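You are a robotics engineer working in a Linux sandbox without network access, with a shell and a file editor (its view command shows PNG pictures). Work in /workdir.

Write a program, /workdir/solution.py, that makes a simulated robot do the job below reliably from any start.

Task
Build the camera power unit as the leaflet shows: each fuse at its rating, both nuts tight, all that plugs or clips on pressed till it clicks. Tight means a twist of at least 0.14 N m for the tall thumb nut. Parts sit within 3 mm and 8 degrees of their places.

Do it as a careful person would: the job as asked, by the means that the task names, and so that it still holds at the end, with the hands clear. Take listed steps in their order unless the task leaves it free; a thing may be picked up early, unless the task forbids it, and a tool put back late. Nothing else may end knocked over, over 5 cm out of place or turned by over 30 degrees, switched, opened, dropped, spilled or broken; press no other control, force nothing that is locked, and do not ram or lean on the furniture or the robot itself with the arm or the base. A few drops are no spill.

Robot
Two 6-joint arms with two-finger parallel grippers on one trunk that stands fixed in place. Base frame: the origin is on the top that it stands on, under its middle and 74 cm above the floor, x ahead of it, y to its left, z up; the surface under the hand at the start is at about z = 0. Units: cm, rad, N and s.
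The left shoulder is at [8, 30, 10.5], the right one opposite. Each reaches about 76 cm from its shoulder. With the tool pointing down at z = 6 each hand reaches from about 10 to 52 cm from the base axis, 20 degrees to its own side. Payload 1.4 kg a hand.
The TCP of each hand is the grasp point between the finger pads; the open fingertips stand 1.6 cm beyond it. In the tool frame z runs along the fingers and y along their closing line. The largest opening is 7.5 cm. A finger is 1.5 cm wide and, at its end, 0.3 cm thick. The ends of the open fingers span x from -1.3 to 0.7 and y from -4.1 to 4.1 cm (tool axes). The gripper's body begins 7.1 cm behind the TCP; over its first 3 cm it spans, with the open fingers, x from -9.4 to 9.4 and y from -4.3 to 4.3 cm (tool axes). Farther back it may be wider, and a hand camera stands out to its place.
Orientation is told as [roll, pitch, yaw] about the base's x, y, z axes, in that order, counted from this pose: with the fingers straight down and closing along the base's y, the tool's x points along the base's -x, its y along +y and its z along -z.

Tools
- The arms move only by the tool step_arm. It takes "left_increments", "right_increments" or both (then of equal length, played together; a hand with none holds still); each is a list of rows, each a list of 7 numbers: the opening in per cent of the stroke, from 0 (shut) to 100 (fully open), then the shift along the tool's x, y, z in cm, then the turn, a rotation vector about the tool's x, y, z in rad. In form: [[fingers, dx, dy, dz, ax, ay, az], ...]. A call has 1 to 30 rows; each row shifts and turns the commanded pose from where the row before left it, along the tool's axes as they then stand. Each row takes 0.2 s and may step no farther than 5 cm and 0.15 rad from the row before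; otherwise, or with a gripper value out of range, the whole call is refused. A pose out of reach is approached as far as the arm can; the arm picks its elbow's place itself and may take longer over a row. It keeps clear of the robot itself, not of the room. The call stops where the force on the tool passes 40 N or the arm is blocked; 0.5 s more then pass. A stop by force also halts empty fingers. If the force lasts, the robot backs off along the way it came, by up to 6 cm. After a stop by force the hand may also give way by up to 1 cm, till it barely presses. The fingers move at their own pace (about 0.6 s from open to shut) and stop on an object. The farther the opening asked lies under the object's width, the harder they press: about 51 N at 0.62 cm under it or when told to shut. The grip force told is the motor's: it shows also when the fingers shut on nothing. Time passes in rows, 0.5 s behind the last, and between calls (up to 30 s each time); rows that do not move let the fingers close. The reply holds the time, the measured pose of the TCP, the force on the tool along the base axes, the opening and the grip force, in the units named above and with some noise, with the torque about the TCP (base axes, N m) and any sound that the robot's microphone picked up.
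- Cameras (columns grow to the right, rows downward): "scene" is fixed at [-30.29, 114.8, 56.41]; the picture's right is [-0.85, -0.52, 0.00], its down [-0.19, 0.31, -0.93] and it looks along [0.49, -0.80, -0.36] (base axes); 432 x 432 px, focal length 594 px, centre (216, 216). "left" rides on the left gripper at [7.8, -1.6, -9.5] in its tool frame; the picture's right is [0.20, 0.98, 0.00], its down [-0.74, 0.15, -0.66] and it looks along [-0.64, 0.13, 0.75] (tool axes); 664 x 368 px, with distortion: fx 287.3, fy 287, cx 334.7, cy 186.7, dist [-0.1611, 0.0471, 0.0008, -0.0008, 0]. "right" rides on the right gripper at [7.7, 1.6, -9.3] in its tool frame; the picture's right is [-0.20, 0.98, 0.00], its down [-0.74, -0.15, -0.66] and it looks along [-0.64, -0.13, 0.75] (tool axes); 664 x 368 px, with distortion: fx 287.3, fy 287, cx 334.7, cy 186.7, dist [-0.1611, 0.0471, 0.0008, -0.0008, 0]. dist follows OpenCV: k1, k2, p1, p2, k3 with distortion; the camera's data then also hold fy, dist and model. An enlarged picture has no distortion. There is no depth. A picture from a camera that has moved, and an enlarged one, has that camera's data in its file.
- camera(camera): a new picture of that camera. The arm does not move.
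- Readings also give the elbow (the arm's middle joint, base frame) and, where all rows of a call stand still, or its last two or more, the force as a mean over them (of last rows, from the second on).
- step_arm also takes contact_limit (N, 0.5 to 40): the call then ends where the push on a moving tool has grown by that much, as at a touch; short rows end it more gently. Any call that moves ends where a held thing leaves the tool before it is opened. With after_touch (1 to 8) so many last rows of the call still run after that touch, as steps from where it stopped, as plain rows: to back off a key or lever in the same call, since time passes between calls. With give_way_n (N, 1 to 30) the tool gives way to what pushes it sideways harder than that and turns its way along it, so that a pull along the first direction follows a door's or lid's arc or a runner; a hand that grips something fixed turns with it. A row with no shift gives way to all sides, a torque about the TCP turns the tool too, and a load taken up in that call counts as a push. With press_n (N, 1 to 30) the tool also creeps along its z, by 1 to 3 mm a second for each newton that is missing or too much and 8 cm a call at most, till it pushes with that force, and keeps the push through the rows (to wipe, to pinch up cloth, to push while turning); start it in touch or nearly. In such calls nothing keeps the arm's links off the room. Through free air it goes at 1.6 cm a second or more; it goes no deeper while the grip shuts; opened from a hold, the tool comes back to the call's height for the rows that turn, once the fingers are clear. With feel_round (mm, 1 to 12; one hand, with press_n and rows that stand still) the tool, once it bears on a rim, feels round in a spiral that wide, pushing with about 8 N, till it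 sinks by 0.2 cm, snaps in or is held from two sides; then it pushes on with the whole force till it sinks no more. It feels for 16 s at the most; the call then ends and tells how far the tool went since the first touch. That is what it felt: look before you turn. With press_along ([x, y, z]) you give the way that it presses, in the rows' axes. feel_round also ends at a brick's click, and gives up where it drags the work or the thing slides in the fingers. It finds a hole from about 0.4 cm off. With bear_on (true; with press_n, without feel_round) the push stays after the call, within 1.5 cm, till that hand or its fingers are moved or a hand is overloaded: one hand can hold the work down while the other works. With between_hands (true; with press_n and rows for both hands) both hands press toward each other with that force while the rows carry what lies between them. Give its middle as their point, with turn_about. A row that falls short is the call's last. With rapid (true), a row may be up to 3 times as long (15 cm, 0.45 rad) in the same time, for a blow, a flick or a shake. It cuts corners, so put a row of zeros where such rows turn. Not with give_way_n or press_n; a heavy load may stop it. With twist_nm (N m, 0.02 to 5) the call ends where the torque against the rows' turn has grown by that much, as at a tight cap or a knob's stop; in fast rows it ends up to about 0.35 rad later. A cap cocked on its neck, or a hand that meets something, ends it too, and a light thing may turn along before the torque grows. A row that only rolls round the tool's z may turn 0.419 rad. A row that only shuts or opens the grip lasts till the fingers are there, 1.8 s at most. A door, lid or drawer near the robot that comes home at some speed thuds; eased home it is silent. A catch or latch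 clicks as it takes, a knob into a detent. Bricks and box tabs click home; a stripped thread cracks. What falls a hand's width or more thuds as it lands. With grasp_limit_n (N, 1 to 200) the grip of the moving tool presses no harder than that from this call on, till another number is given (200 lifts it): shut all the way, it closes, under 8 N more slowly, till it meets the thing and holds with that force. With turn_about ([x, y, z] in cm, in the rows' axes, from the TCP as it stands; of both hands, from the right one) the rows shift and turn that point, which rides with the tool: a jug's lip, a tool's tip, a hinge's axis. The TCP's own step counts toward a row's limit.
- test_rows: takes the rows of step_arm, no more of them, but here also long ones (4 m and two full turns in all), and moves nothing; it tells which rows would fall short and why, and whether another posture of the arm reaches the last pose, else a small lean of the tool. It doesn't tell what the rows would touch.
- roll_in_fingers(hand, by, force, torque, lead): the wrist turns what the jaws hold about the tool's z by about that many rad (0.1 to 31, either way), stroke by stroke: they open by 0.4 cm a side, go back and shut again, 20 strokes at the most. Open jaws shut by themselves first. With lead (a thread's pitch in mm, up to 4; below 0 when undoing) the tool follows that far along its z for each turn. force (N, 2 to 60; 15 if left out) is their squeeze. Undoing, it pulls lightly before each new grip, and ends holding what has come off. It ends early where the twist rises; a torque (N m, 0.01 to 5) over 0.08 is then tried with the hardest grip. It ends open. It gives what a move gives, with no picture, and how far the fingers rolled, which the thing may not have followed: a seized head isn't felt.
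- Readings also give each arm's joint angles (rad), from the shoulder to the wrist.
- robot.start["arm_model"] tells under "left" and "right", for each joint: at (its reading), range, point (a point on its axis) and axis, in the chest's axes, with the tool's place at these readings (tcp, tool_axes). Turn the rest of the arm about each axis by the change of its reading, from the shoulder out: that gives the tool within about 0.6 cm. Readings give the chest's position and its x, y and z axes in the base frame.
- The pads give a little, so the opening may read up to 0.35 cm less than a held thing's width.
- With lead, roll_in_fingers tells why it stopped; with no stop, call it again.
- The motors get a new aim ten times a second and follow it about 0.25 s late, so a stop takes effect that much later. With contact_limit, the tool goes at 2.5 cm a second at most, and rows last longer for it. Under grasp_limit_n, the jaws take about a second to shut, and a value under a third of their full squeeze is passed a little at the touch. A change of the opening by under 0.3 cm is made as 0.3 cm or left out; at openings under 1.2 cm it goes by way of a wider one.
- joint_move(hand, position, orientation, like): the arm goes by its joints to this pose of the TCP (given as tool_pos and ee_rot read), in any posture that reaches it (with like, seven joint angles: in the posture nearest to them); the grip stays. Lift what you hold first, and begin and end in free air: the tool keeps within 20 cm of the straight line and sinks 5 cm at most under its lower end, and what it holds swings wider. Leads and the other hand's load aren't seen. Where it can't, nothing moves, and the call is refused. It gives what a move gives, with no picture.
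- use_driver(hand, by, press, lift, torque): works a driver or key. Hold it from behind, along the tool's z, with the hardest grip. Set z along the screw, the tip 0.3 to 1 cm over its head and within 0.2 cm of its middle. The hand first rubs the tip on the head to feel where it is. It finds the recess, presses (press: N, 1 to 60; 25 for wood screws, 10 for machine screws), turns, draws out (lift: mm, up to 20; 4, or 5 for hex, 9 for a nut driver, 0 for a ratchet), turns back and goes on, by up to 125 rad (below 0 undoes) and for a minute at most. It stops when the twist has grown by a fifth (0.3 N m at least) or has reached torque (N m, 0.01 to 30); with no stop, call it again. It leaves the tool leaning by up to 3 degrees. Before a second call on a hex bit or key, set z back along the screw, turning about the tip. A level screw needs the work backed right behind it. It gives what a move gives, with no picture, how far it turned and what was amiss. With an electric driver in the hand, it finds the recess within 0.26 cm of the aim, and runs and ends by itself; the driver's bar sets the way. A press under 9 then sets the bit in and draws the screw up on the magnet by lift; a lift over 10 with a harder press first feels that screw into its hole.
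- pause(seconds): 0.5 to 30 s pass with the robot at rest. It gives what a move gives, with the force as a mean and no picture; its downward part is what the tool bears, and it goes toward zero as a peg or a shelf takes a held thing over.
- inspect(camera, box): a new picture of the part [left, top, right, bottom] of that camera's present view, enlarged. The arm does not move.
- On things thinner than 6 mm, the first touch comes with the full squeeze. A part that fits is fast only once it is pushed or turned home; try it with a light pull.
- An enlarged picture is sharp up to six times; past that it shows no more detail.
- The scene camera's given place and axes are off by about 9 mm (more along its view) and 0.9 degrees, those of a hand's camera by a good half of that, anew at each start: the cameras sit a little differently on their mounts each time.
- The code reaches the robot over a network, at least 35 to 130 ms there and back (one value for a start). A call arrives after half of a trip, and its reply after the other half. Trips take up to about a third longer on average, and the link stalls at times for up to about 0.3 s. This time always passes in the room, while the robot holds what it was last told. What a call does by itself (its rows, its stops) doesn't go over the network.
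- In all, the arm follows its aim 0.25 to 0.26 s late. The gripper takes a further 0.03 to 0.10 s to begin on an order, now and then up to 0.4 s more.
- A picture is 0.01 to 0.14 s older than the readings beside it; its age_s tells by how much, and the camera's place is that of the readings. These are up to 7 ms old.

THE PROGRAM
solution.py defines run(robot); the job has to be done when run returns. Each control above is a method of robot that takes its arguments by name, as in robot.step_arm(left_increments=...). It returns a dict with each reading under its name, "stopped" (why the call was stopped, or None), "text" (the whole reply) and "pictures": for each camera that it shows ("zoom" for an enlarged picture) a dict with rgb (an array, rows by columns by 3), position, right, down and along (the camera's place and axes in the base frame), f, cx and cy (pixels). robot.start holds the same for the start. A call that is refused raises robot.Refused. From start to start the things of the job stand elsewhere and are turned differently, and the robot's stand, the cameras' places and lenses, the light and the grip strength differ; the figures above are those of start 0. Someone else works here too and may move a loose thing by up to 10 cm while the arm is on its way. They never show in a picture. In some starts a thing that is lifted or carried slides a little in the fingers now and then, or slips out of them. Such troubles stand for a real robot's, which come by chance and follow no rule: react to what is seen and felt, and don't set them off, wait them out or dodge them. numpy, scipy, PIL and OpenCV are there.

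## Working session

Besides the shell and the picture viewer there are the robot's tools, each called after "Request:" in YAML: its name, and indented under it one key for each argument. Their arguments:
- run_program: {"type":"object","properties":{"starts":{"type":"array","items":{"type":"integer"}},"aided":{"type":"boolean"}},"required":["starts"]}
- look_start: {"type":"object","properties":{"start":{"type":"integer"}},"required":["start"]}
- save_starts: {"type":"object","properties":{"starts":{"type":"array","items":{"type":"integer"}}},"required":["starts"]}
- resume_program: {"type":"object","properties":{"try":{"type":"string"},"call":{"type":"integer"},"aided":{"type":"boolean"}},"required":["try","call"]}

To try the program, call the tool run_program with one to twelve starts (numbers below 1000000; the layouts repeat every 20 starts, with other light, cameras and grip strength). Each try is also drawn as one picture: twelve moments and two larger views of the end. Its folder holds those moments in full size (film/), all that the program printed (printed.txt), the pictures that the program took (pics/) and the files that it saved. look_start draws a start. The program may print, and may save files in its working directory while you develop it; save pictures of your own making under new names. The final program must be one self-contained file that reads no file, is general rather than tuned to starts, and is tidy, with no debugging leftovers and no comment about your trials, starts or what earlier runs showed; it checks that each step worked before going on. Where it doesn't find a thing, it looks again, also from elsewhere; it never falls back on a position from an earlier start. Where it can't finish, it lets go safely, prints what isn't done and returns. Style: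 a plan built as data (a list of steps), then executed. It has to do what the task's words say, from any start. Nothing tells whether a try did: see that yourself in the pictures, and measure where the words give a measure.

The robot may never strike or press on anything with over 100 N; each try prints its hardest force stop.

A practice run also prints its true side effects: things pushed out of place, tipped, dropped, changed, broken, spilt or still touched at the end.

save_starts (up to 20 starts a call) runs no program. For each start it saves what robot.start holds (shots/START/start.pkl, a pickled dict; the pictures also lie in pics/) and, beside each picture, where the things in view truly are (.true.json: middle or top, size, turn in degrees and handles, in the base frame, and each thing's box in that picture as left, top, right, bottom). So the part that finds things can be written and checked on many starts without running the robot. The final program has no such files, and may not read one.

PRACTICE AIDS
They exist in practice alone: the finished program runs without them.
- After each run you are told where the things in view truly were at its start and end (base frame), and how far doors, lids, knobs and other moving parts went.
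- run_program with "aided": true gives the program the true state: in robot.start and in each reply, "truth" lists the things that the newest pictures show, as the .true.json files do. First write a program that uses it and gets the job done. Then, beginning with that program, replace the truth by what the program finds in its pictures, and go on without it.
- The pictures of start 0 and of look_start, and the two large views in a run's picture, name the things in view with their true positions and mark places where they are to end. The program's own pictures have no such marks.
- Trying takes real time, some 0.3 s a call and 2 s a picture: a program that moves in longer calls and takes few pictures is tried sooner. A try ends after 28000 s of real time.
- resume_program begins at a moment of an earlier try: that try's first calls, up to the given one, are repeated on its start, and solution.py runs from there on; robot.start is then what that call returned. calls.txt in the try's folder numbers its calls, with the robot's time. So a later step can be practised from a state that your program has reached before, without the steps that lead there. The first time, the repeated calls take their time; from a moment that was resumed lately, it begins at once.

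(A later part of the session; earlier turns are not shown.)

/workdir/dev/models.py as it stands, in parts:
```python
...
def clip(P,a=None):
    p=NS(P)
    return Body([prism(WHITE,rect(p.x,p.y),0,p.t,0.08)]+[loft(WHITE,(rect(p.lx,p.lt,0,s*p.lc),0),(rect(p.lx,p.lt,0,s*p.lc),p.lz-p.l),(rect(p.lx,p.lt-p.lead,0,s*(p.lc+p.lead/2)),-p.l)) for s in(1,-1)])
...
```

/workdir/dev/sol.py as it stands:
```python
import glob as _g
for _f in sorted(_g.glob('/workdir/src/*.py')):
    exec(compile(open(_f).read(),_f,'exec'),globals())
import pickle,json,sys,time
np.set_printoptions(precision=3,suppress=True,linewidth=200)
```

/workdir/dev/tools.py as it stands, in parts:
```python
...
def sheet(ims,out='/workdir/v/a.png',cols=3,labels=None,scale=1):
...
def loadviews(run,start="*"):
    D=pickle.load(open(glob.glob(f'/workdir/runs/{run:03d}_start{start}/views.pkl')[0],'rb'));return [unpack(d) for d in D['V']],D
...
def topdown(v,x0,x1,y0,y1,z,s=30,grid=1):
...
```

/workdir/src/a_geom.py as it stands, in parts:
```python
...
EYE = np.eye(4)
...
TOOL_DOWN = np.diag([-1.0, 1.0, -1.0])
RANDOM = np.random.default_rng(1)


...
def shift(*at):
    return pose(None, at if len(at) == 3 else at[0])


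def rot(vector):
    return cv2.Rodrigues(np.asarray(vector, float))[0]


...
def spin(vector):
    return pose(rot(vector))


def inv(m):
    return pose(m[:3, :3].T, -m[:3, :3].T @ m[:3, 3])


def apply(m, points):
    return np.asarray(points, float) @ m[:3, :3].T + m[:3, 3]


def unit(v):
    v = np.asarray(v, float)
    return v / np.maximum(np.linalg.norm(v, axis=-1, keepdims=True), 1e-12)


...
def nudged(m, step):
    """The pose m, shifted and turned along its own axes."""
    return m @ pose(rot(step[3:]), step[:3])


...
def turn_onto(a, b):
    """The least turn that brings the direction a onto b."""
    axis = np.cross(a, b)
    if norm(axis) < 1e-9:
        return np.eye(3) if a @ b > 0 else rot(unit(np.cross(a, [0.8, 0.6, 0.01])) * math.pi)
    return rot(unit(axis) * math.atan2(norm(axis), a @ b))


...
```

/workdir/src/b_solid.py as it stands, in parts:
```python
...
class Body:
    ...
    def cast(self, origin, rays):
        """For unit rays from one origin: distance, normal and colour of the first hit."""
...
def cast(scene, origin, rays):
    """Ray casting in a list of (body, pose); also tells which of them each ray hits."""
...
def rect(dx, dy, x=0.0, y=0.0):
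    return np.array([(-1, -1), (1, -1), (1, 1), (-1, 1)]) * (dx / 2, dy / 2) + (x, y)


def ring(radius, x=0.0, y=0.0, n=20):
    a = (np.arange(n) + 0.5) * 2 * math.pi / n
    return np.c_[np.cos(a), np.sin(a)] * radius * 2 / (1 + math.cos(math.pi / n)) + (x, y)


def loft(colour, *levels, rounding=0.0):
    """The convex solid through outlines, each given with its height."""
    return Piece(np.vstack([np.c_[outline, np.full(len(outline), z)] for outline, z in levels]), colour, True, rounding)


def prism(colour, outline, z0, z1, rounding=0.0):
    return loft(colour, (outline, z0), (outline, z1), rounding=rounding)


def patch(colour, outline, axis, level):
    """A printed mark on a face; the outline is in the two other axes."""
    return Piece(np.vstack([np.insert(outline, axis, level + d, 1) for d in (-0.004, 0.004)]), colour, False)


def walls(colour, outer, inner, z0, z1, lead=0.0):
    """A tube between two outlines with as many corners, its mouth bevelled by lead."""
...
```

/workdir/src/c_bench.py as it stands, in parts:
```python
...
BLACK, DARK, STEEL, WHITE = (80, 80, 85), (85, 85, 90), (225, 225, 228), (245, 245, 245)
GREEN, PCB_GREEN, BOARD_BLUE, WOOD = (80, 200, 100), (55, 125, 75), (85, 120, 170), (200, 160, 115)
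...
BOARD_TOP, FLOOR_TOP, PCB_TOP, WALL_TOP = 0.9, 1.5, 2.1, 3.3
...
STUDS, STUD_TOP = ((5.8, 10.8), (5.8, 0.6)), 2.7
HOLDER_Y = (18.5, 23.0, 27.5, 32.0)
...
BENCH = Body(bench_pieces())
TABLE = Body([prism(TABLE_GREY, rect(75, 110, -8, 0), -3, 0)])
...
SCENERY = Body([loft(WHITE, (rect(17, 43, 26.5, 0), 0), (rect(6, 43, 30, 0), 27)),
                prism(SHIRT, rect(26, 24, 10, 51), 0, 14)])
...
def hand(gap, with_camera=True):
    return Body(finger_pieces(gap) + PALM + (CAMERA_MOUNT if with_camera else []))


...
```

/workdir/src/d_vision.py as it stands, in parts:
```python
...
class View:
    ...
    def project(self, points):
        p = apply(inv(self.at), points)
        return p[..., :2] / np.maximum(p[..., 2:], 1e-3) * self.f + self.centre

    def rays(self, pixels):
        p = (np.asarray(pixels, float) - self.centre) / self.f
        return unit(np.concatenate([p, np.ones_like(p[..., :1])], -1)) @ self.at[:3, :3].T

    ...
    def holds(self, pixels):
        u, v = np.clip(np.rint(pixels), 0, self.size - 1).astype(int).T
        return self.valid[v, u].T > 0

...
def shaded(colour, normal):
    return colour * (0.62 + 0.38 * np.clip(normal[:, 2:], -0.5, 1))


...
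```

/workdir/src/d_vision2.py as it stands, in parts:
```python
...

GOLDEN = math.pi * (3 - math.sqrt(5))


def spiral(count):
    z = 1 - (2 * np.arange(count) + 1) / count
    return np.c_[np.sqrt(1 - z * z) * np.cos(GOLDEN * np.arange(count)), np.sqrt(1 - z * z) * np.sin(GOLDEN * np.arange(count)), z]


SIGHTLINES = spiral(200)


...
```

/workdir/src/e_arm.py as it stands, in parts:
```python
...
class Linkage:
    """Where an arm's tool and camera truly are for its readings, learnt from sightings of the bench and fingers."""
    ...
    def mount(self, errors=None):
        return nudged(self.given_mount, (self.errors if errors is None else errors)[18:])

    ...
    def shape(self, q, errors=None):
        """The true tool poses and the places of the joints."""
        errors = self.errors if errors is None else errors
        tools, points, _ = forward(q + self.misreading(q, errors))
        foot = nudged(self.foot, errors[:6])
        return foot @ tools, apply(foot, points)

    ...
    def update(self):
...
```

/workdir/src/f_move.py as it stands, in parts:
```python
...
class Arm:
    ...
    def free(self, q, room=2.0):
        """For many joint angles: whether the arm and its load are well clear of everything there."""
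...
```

```bash
cd /workdir; cat > src/c_parts.py <<'E'
# ======================================================================== the parts
# Each is given as it stands in the unit: x away from the robot, z up from the face that it rests on there.

BRASS, YELLOW, LEMON, BLUE, RED = (170, 130, 40), (240, 200, 47), (250, 235, 90), (75, 132, 232), (212, 65, 60)
ORANGE, PURPLE, GREY, INK, ZINC = (240, 145, 80), (142, 80, 215), (150, 154, 162), (66, 66, 70), (200, 200, 205)
TILTS = np.array([rot(Z * yaw) @ turn_onto(up, Z) for up in spiral(100) for yaw in np.arange(24) * math.pi / 12])


class Kind:
    """A kind of part.

    grips: boxes (x, y, z from, z to) with the axes that the fingers may close along;
    rests: its directions that point up when it lies still; turns: how often it repeats in a turn about its z;
    holders: where it can be stood on the job board; entry: how far it sinks from first touch to its seat.
    """

    def __init__(self, pieces, grips, rests, turns=1, holders=(), entry=0.0, squeeze=30):
        self.body, self.entry, self.squeeze = Body(pieces), entry, squeeze
        self.grips = [(np.array([-x / 2, -y / 2, z0]), np.array([x / 2, y / 2, z1]), axis)
                      for (x, y, z0, z1), axes in grips for axis in axes]
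        self.rests = np.array([turn_onto(unit(up), Z) for up in rests])
        self.alike = np.array([spin(Z * 2 * math.pi * k / turns) for k in range(turns)])
        self.holders = [shift(at) @ spin(Z * yaw) for at in holders for yaw in (0, math.pi)[:1 + (turns == 1)]]
        self.points = self.body.outline(0.4)


def plug(colour, dx, dy, key, length):
    def outline(x, y, cut):
        return np.array([(x, y), (x, -y), (cut - x, -y), (-x, cut - y), (-x, y - cut), (cut - x, y)])

    full, tip = outline(dx / 2, dy / 2, key), outline(dx / 2 - 0.087, dy / 2 - 0.087, key - 0.05)
    return loft(colour, (full, 0), (full, 0.12 - length), (tip, -length))


def fuse(colour):
    blades = [loft(STEEL, (rect(0.14, 0.53, 0, y), 0), (rect(0.14, 0.53, 0, y), -0.56), (rect(0.04, 0.46, 0, y), -0.68))
              for y in (0.47, -0.47)]
    return Kind([prism(colour, rect(0.5, 1.84), 0, 1.04, 0.06), prism(colour, rect(0.555, 1.9), 1.04, 1.24, 0.05), *blades],
                [((0.52, 1.87, 0, 1.24), (0, 1))], (X, -X), 2, [(-0.5, y, 1.635) for y in HOLDER_Y], 0.68, 25)


FUSES = {2: fuse(GREY), 3: fuse(PURPLE), 5: fuse(ORANGE), 10: fuse(RED)}
MODULE = Kind([prism(ZINC, rect(5.09, 7.88), 0, 2.8, 0.08), patch(LEMON, rect(1.607, 6.78, -1.264), 2, 2.8),
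               *(piece for side in (1, -1) for piece in (prism(ZINC, rect(1.77, 2.02, 1.22, side * 4.95), 0, 0.2),
                                                         patch(INK, ring(0.305, 1.2, side * 5.1, 12), 2, 0.2)))],
              [((5.09, 3, 0.4, 2.8), (0,))], (Z,), entry=STUD_TOP - FLOOR_TOP, squeeze=45)
NUT = Kind([prism(BRASS, ring(1.083, n=24), 2.72, 3.9, 0.08), prism(BRASS, ring(0.586), 0, 2.72, 0.04),
            patch(INK, ring(0.33, n=12), 2, 0)],
           [((2.166, 0.3, 2.72, 3.9), (0,))], ((1, 0, 0.183), -Z), 24, [(x, 17, BOARD_TOP) for x in (6.5, 12.5)], 1.0, 40)
RELAY = Kind([prism(BLUE, rect(2.744, 2.075), 0.5, 3.41, 0.08), prism(INK, rect(2.8, 2.143), 0, 0.5, 0.04),
              plug(INK, 2.22, 1.625, 0.415, 0.6), patch(ORANGE, rect(0.504, 1.218, -0.914), 2, 3.41)],
             [((2.75, 2.08, 0.6, 3.41), (0, 1))], (X, -X, Y, -Y, Z, -Z), 1, [(-1, -18.5, 1.585)], 0.6)
BUZZER = Kind([prism(INK, ring(1.05, n=24), 0, 1.304, 0.1), patch(GREY, ring(0.205, n=12), 2, 1.304),
               loft(ZINC, (ring(0.397), 0), (ring(0.397), -0.64), (ring(0.318), -0.725))],
              [((2.1, 0.3, 0, 1.3), (0,))], (X, Z, -Z), 24, [(-1, -25, 1.695)], 0.72)
TAMPER = Kind([prism(RED, rect(1.193, 2.8), 0, 1.5, 0.08), prism(STEEL, rect(0.408, 2.2, 0, -0.206), 1.5, 1.613),
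               plug(INK, 0.818, 1.829, 0.328, 0.708)],
              [((1.193, 2.8, 0, 1.5), (0, 1))], (X, -X, Y, -Y, Z), 1, [(-1, -31.5, 1.695)], 0.7)
GUARD = Kind([prism(YELLOW, rect(1.47, 13), 2.57, 2.87, 0.05), *walls(YELLOW, rect(1.47, 13), rect(0.95, 12.45), 0, 2.57, 0.001)],
             [((1.47, 12, 0, 2.87), (0, 2))], (X, -X, Z, -Z), 2, entry=2.43, squeeze=35)
TERMINAL = Kind([prism(GREEN, rect(1.24, 1.64), 0, 1.5, 0.07), plug(GREEN, 0.793, 1.504, 0.311, 0.796),
                 *(patch(INK, rect(0.495, 0.336, 0.084, y), 2, 1.5) for y in (-0.502, 0, 0.502)),
                 *(patch(INK, ring(0.17, y, 0.65, 8), 0, -0.62) for y in (-0.502, 0, 0.502))],
                [((1.24, 1.64, 0, 1.5), (0, 1))], (X, -X, Y, -Y, Z, -Z), 1, [(-6.5, y, 1.793) for y in HOLDER_Y], 0.8)
BATTERY = Kind([prism(BLACK, rect(9.7, 4.265), 0, 5.173, 0.1),
                *(patch(colour, rect(0.884, 0.884, 3.9, y), 2, 5.173) for colour, y in ((RED, 1.24), (ZINC, -1.24))),
                *(patch(colour, rect(8.09, z1 - z0, 0, (z0 + z1) / 2), 1, y) for y in (2.133, -2.133)
                  for colour, z0, z1 in ((WHITE, 0.871, 3.587), ((60, 95, 200), 3.587, 4.455)))],
               [((3, 4.265, 2, 5.173), (1,))], (Z, Y, -Y), entry=1.0, squeeze=200)
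CLIP = Kind([prism(WHITE, rect(2.36, 5.1), 0, 0.424, 0.08),
             *(loft(WHITE, (rect(2.4, 0.36, 0, side * 2.385), 0), (rect(2.4, 0.36, 0, side * 2.385), -4.08),
                    (rect(2.4, 0.235, 0, side * 2.447), -4.3)) for side in (1, -1))],
            [((2.4, 5.13, -1.8, 0.424), (1,))], (X, -X, Y, -Y, Z, -Z), 2, entry=4.3)
E
python3 - <<'E'
import re
s=open('/workdir/src/d_vision2.py').read()
i=s.index('GOLDEN =');j=s.index('SIGHTLINES')
blk=s[i:j];s=s[:i]+s[j:]
open('/workdir/src/d_vision2.py','w').write(s)
g=open('/workdir/src/a_geom.py').read()
g=g.replace("RANDOM = np.random.default_rng(1)\n","GOLDEN = math.pi * (3 - math.sqrt(5))\nRANDOM = np.random.default_rng(1)\n")
g+='''

def spiral(count):
    """Directions spread evenly over the sphere."""
    z, bearing = 1 - (2 * np.arange(count) + 1) / count, GOLDEN * np.arange(count)
    return np.c_[np.sqrt(1 - z * z) * np.cos(bearing), np.sqrt(1 - z * z) * np.sin(bearing), z]
'''
open('/workdir/src/a_geom.py','w').write(g)
v=open('/workdir/src/d_vision.py').read()
v=v.replace("(0.62 + 0.38 * np.clip(normal[:, 2:], -0.5, 1))","(0.54 + 0.46 * np.clip(normal[:, 2:], -0.4, 1))")
open('/workdir/src/d_vision.py','w').write(v)
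E
cd dev; rm -f ../v/*.png; cat > show.py <<'E'
from tools import *
V,D=loadviews(12)
W=[v for v in V if v.tag in('wide','cal','bench')]
print([(i,v.tag,v.side) for i,v in enumerate(V) if v.tag in('wide','cal','bench')])
W=[v for v in V if v.tag=='wide']
sheet([np.clip(v.rgb[::-1,::-1],0,255).astype('u1') for v in W[:4]+W[16:20]],'/workdir/v/m.png',2)
t=time.time();v=W[0];px=np.stack(np.meshgrid(np.arange(0,864,2),np.arange(0,478,2)),-1).reshape(-1,2);cast([(BENCH,EYE),(TABLE,EYE),(SCENERY,EYE)],v.eye,v.rays(px));print(time.time()-t)
print([ (k,t) for k,t in D['truth'].items() if 'shirt' in k[0] or 'chassis' in k[0]])
E
python3 show.py
```

```text
[(0, 'bench', 'left'), (1, 'bench', 'right'), (2, 'cal', 'left'), (3, 'cal', 'left'), (4, 'cal', 'left'), (5, 'cal', 'left'), (7, 'cal', 'left'), (8, 'cal', 'left'), (10, 'cal', 'right'), (11, 'cal', 'right'), (12, 'cal', 'right'), (13, 'cal', 'right'), (15, 'cal', 'right'), (16, 'cal', 'right'), (18, 'wide', 'left'), (19, 'wide', 'left'), (20, 'wide', 'left'), (21, 'wide', 'left'), (22, 'wide', 'left'), (24, 'wide', 'left'), (26, 'wide', 'left'), (28, 'wide', 'left'), (30, 'wide', 'left'), (32, 'wide', 'left'), (34, 'wide', 'left'), (36, 'wide', 'left'), (38, 'wide', 'left'), (40, 'wide', 'left'), (42, 'wide', 'left'), (44, 'wide', 'left'), (71, 'wide', 'right'), (72, 'wide', 'right'), (73, 'wide', 'right'), (74, 'wide', 'right'), (76, 'wide', 'right'), (78, 'wide', 'right'), (80, 'wide', 'right'), (82, 'wide', 'right'), (84, 'wide', 'right'), (86, 'wide', 'right'), (88, 'wide', 'right'), (90, 'wide', 'right'), (92, 'wide', 'right')]
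0.0843815803527832
[]
```

View /workdir/v/m.png

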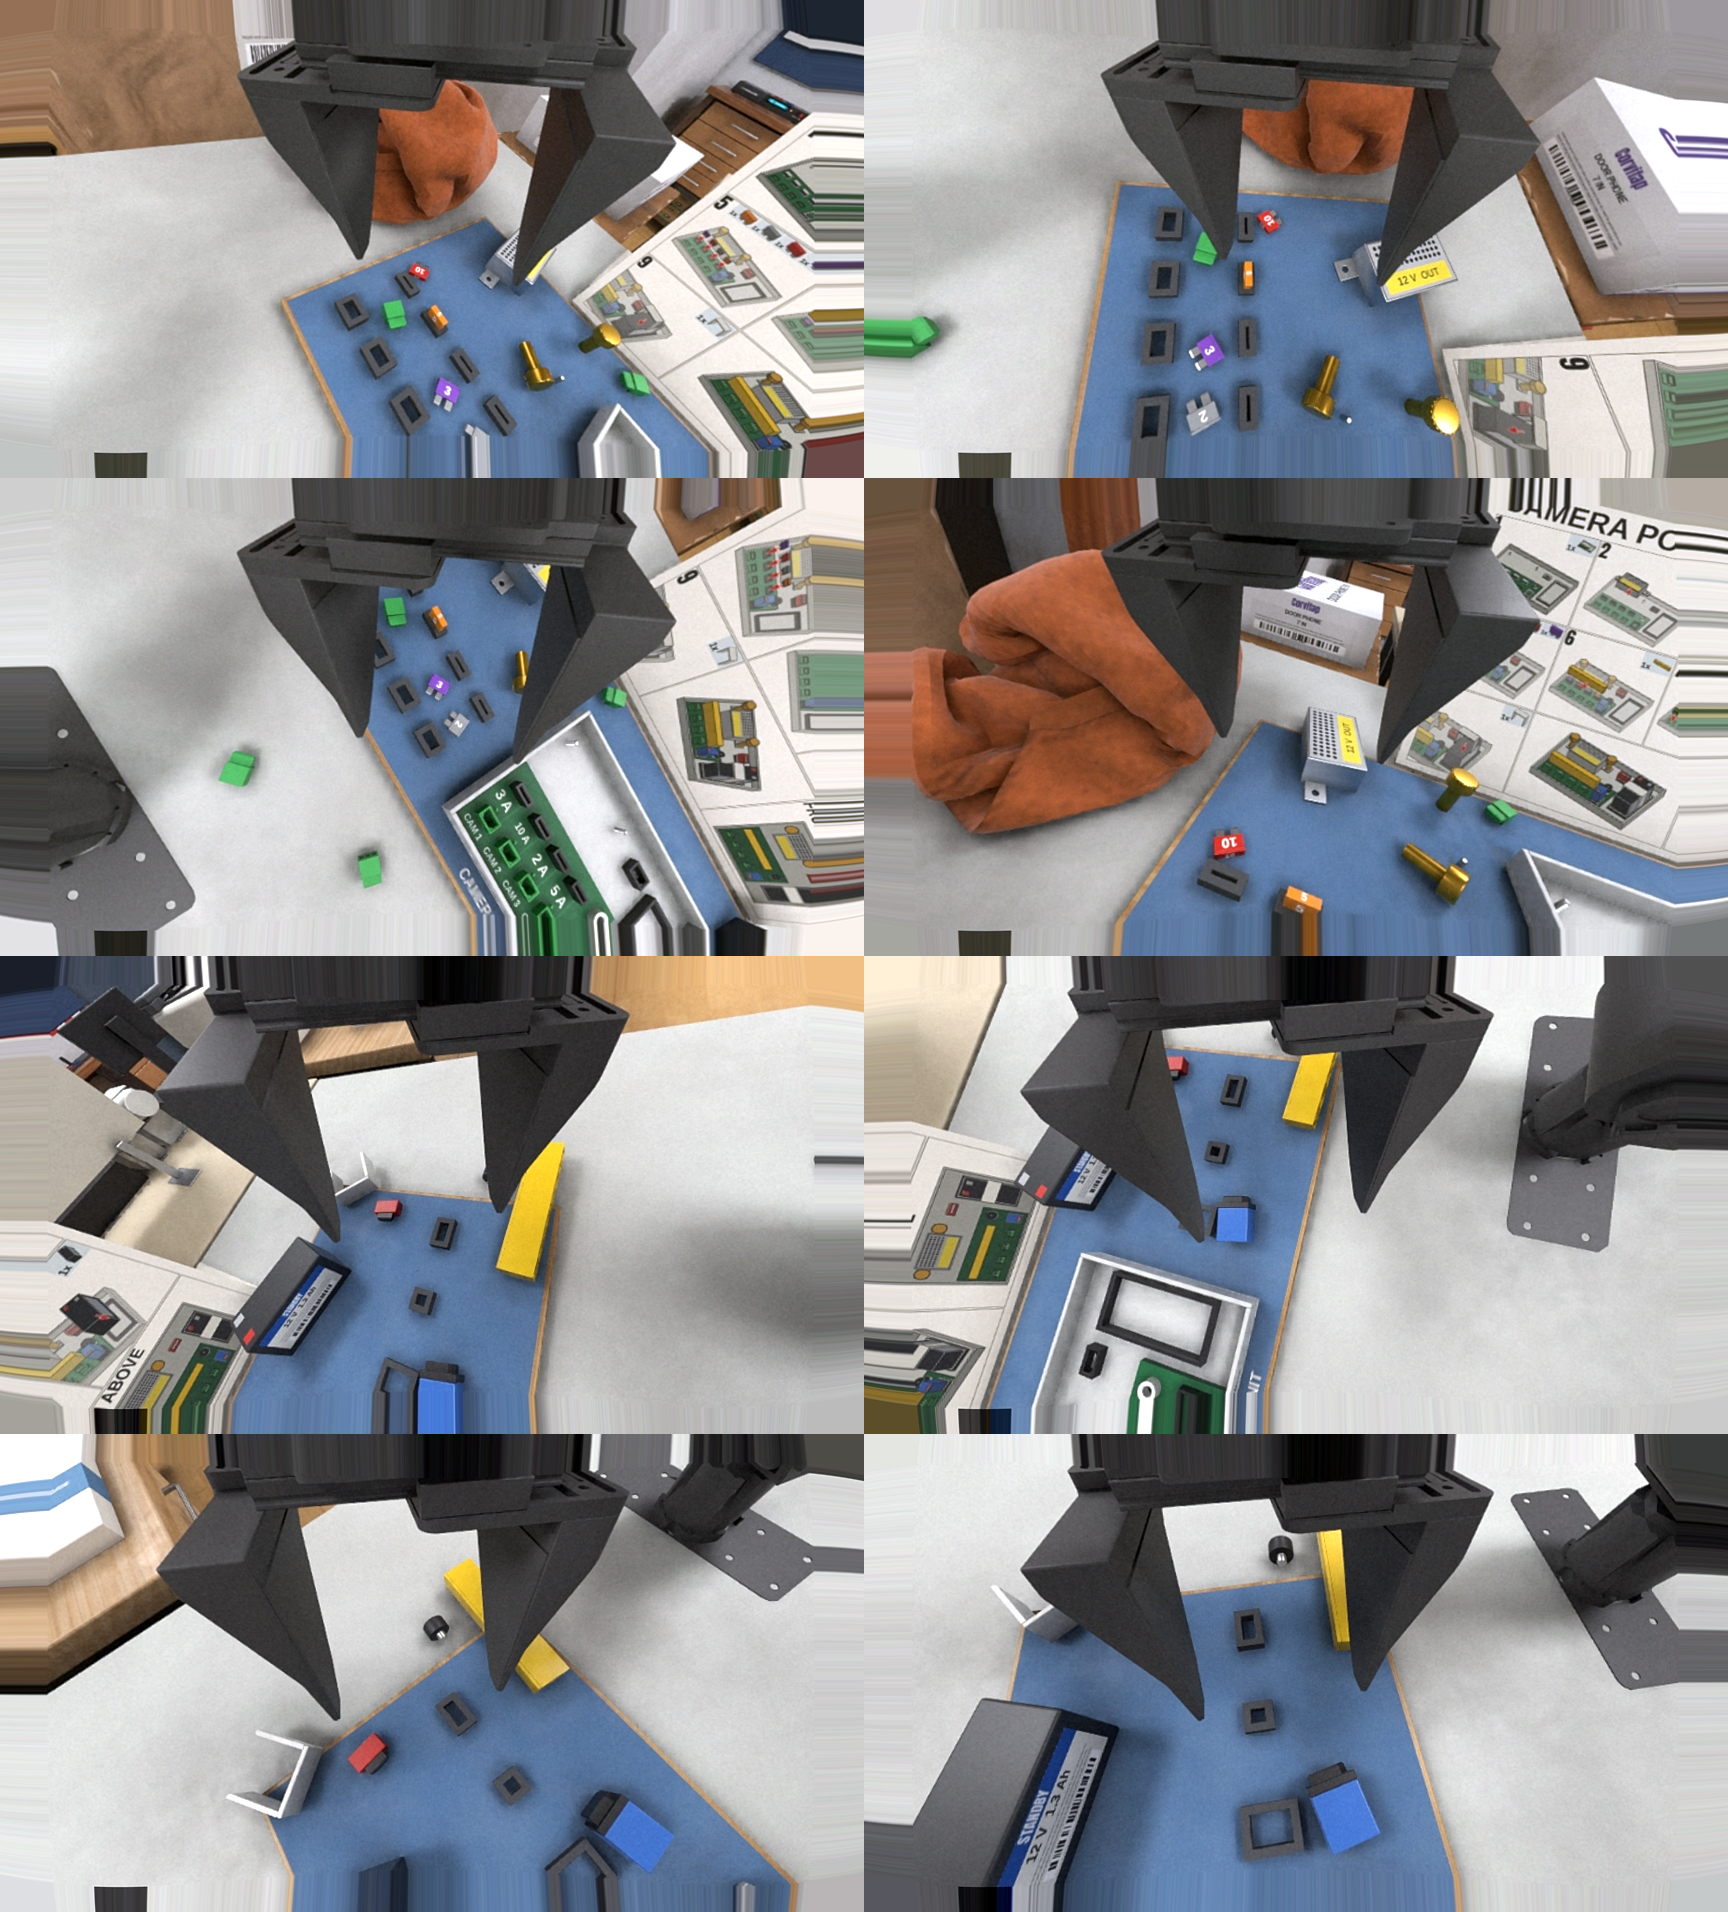

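```bash
cd /workdir/dev; rm -f ../v/*.png; cat > show.py <<'E'
from tools import *
V,D=loadviews(12)
L={}
for s,d in D['link'].items():
    L[s]=Linkage.__new__(Linkage);L[s].__dict__.update(d)
g=np.stack(np.meshgrid(np.arange(-10,30,.4),np.arange(30,70,.4),np.arange(0.2,14,.4),indexing='ij'),-1);P=g.reshape(-1,3)
out=np.zeros(len(P));seen=np.zeros(len(P))
for v in V:
    if v.side!='left' or v.tag not in('wide','cal','bench'): continue
    px=v.project(P);ok=v.holds(px)&(apply(inv(v.at),P)[:,2]>3)
    uv=np.stack(np.meshgrid(np.arange(0,864,2),np.arange(0,478,2)),-1)
    w=cast([(hand(7.5,False),v.at@inv(L['left'].mount())),(Body(SCENERY.pieces[:1]),EYE)],v.eye,v.rays(uv.reshape(-1,2)))[3].reshape(uv.shape[:2])>=0
    w=cv2.dilate(w.astype('u1'),np.ones((9,9)))
    r=cv2.GaussianBlur(v.rgb,(0,0),1)+5;free=((r[...,0]<1.25*r[...,2])&(r.sum(2)>330))
    u,vv=np.clip(np.rint(px),0,v.size-1).astype(int).T
    ok&=w[vv//2,u//2]==0
    out+=ok&free[vv,u];seen+=ok
keep=((out<1)&(seen>0)).reshape(g.shape[:3]);h=(keep*g[...,2]).max(2)
im=cv2.applyColorMap(np.uint8(h/14*255),cv2.COLORMAP_JET)[::-1,::-1];im=cv2.resize(im,None,fx=8,fy=8,interpolation=0)
for x in range(-10,30,2): cv2.putText(im,str(x),(0,int((30-x)*20)),0,.4,(255,255,255));im[min(int((30-x)*20),799),::4]=255
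for y in range(30,70,2): cv2.putText(im,str(y),(int((70-y)*20),795),0,.4,(255,255,255));im[::4,min(int((70-y)*20),799)]=255
W=[v for v in V if v.tag=='wide']
sheet([im[...,::-1],topdown(W[3],-10,30,30,70,0,20,2),topdown(W[2],-42,-12,-15,25,0,20,2),topdown(W[17],-42,-12,-45,-5,0,20,2)],'/workdir/v/m.png',2)
for s in L: print(nudged(L[s].foot,L[s].errors[:6])[:3,3])
E
python3 show.py; grep -h -A0 -o '"name": "orange t-shirt"[^}]*' ../shots/1/pics/*.true.json | head -2
```

```text
[-31.033  26.764  10.3  ]
[-30.605 -33.049  10.979]
"name": "orange t-shirt", "centre": [46.1, 46.9, 4.6], "corners": [[36.6, 54.9, 0.5], [34.3, 42.3, 1.0], [54.7, 38.2, 6.7], [56.4, 56.4, 1.5]], "top_z": 14.1, "own_corners": [[50.5, 56.8, 0.2], [48.5, 53.5, 0.1], [42.1, 56.5, 3.0], [43.6, 56.6, 0.4]], "lies_open": 0.12, "neck": [43.9, 41.0, 7.8], "box": [384, 40, 666, 331]
--
```

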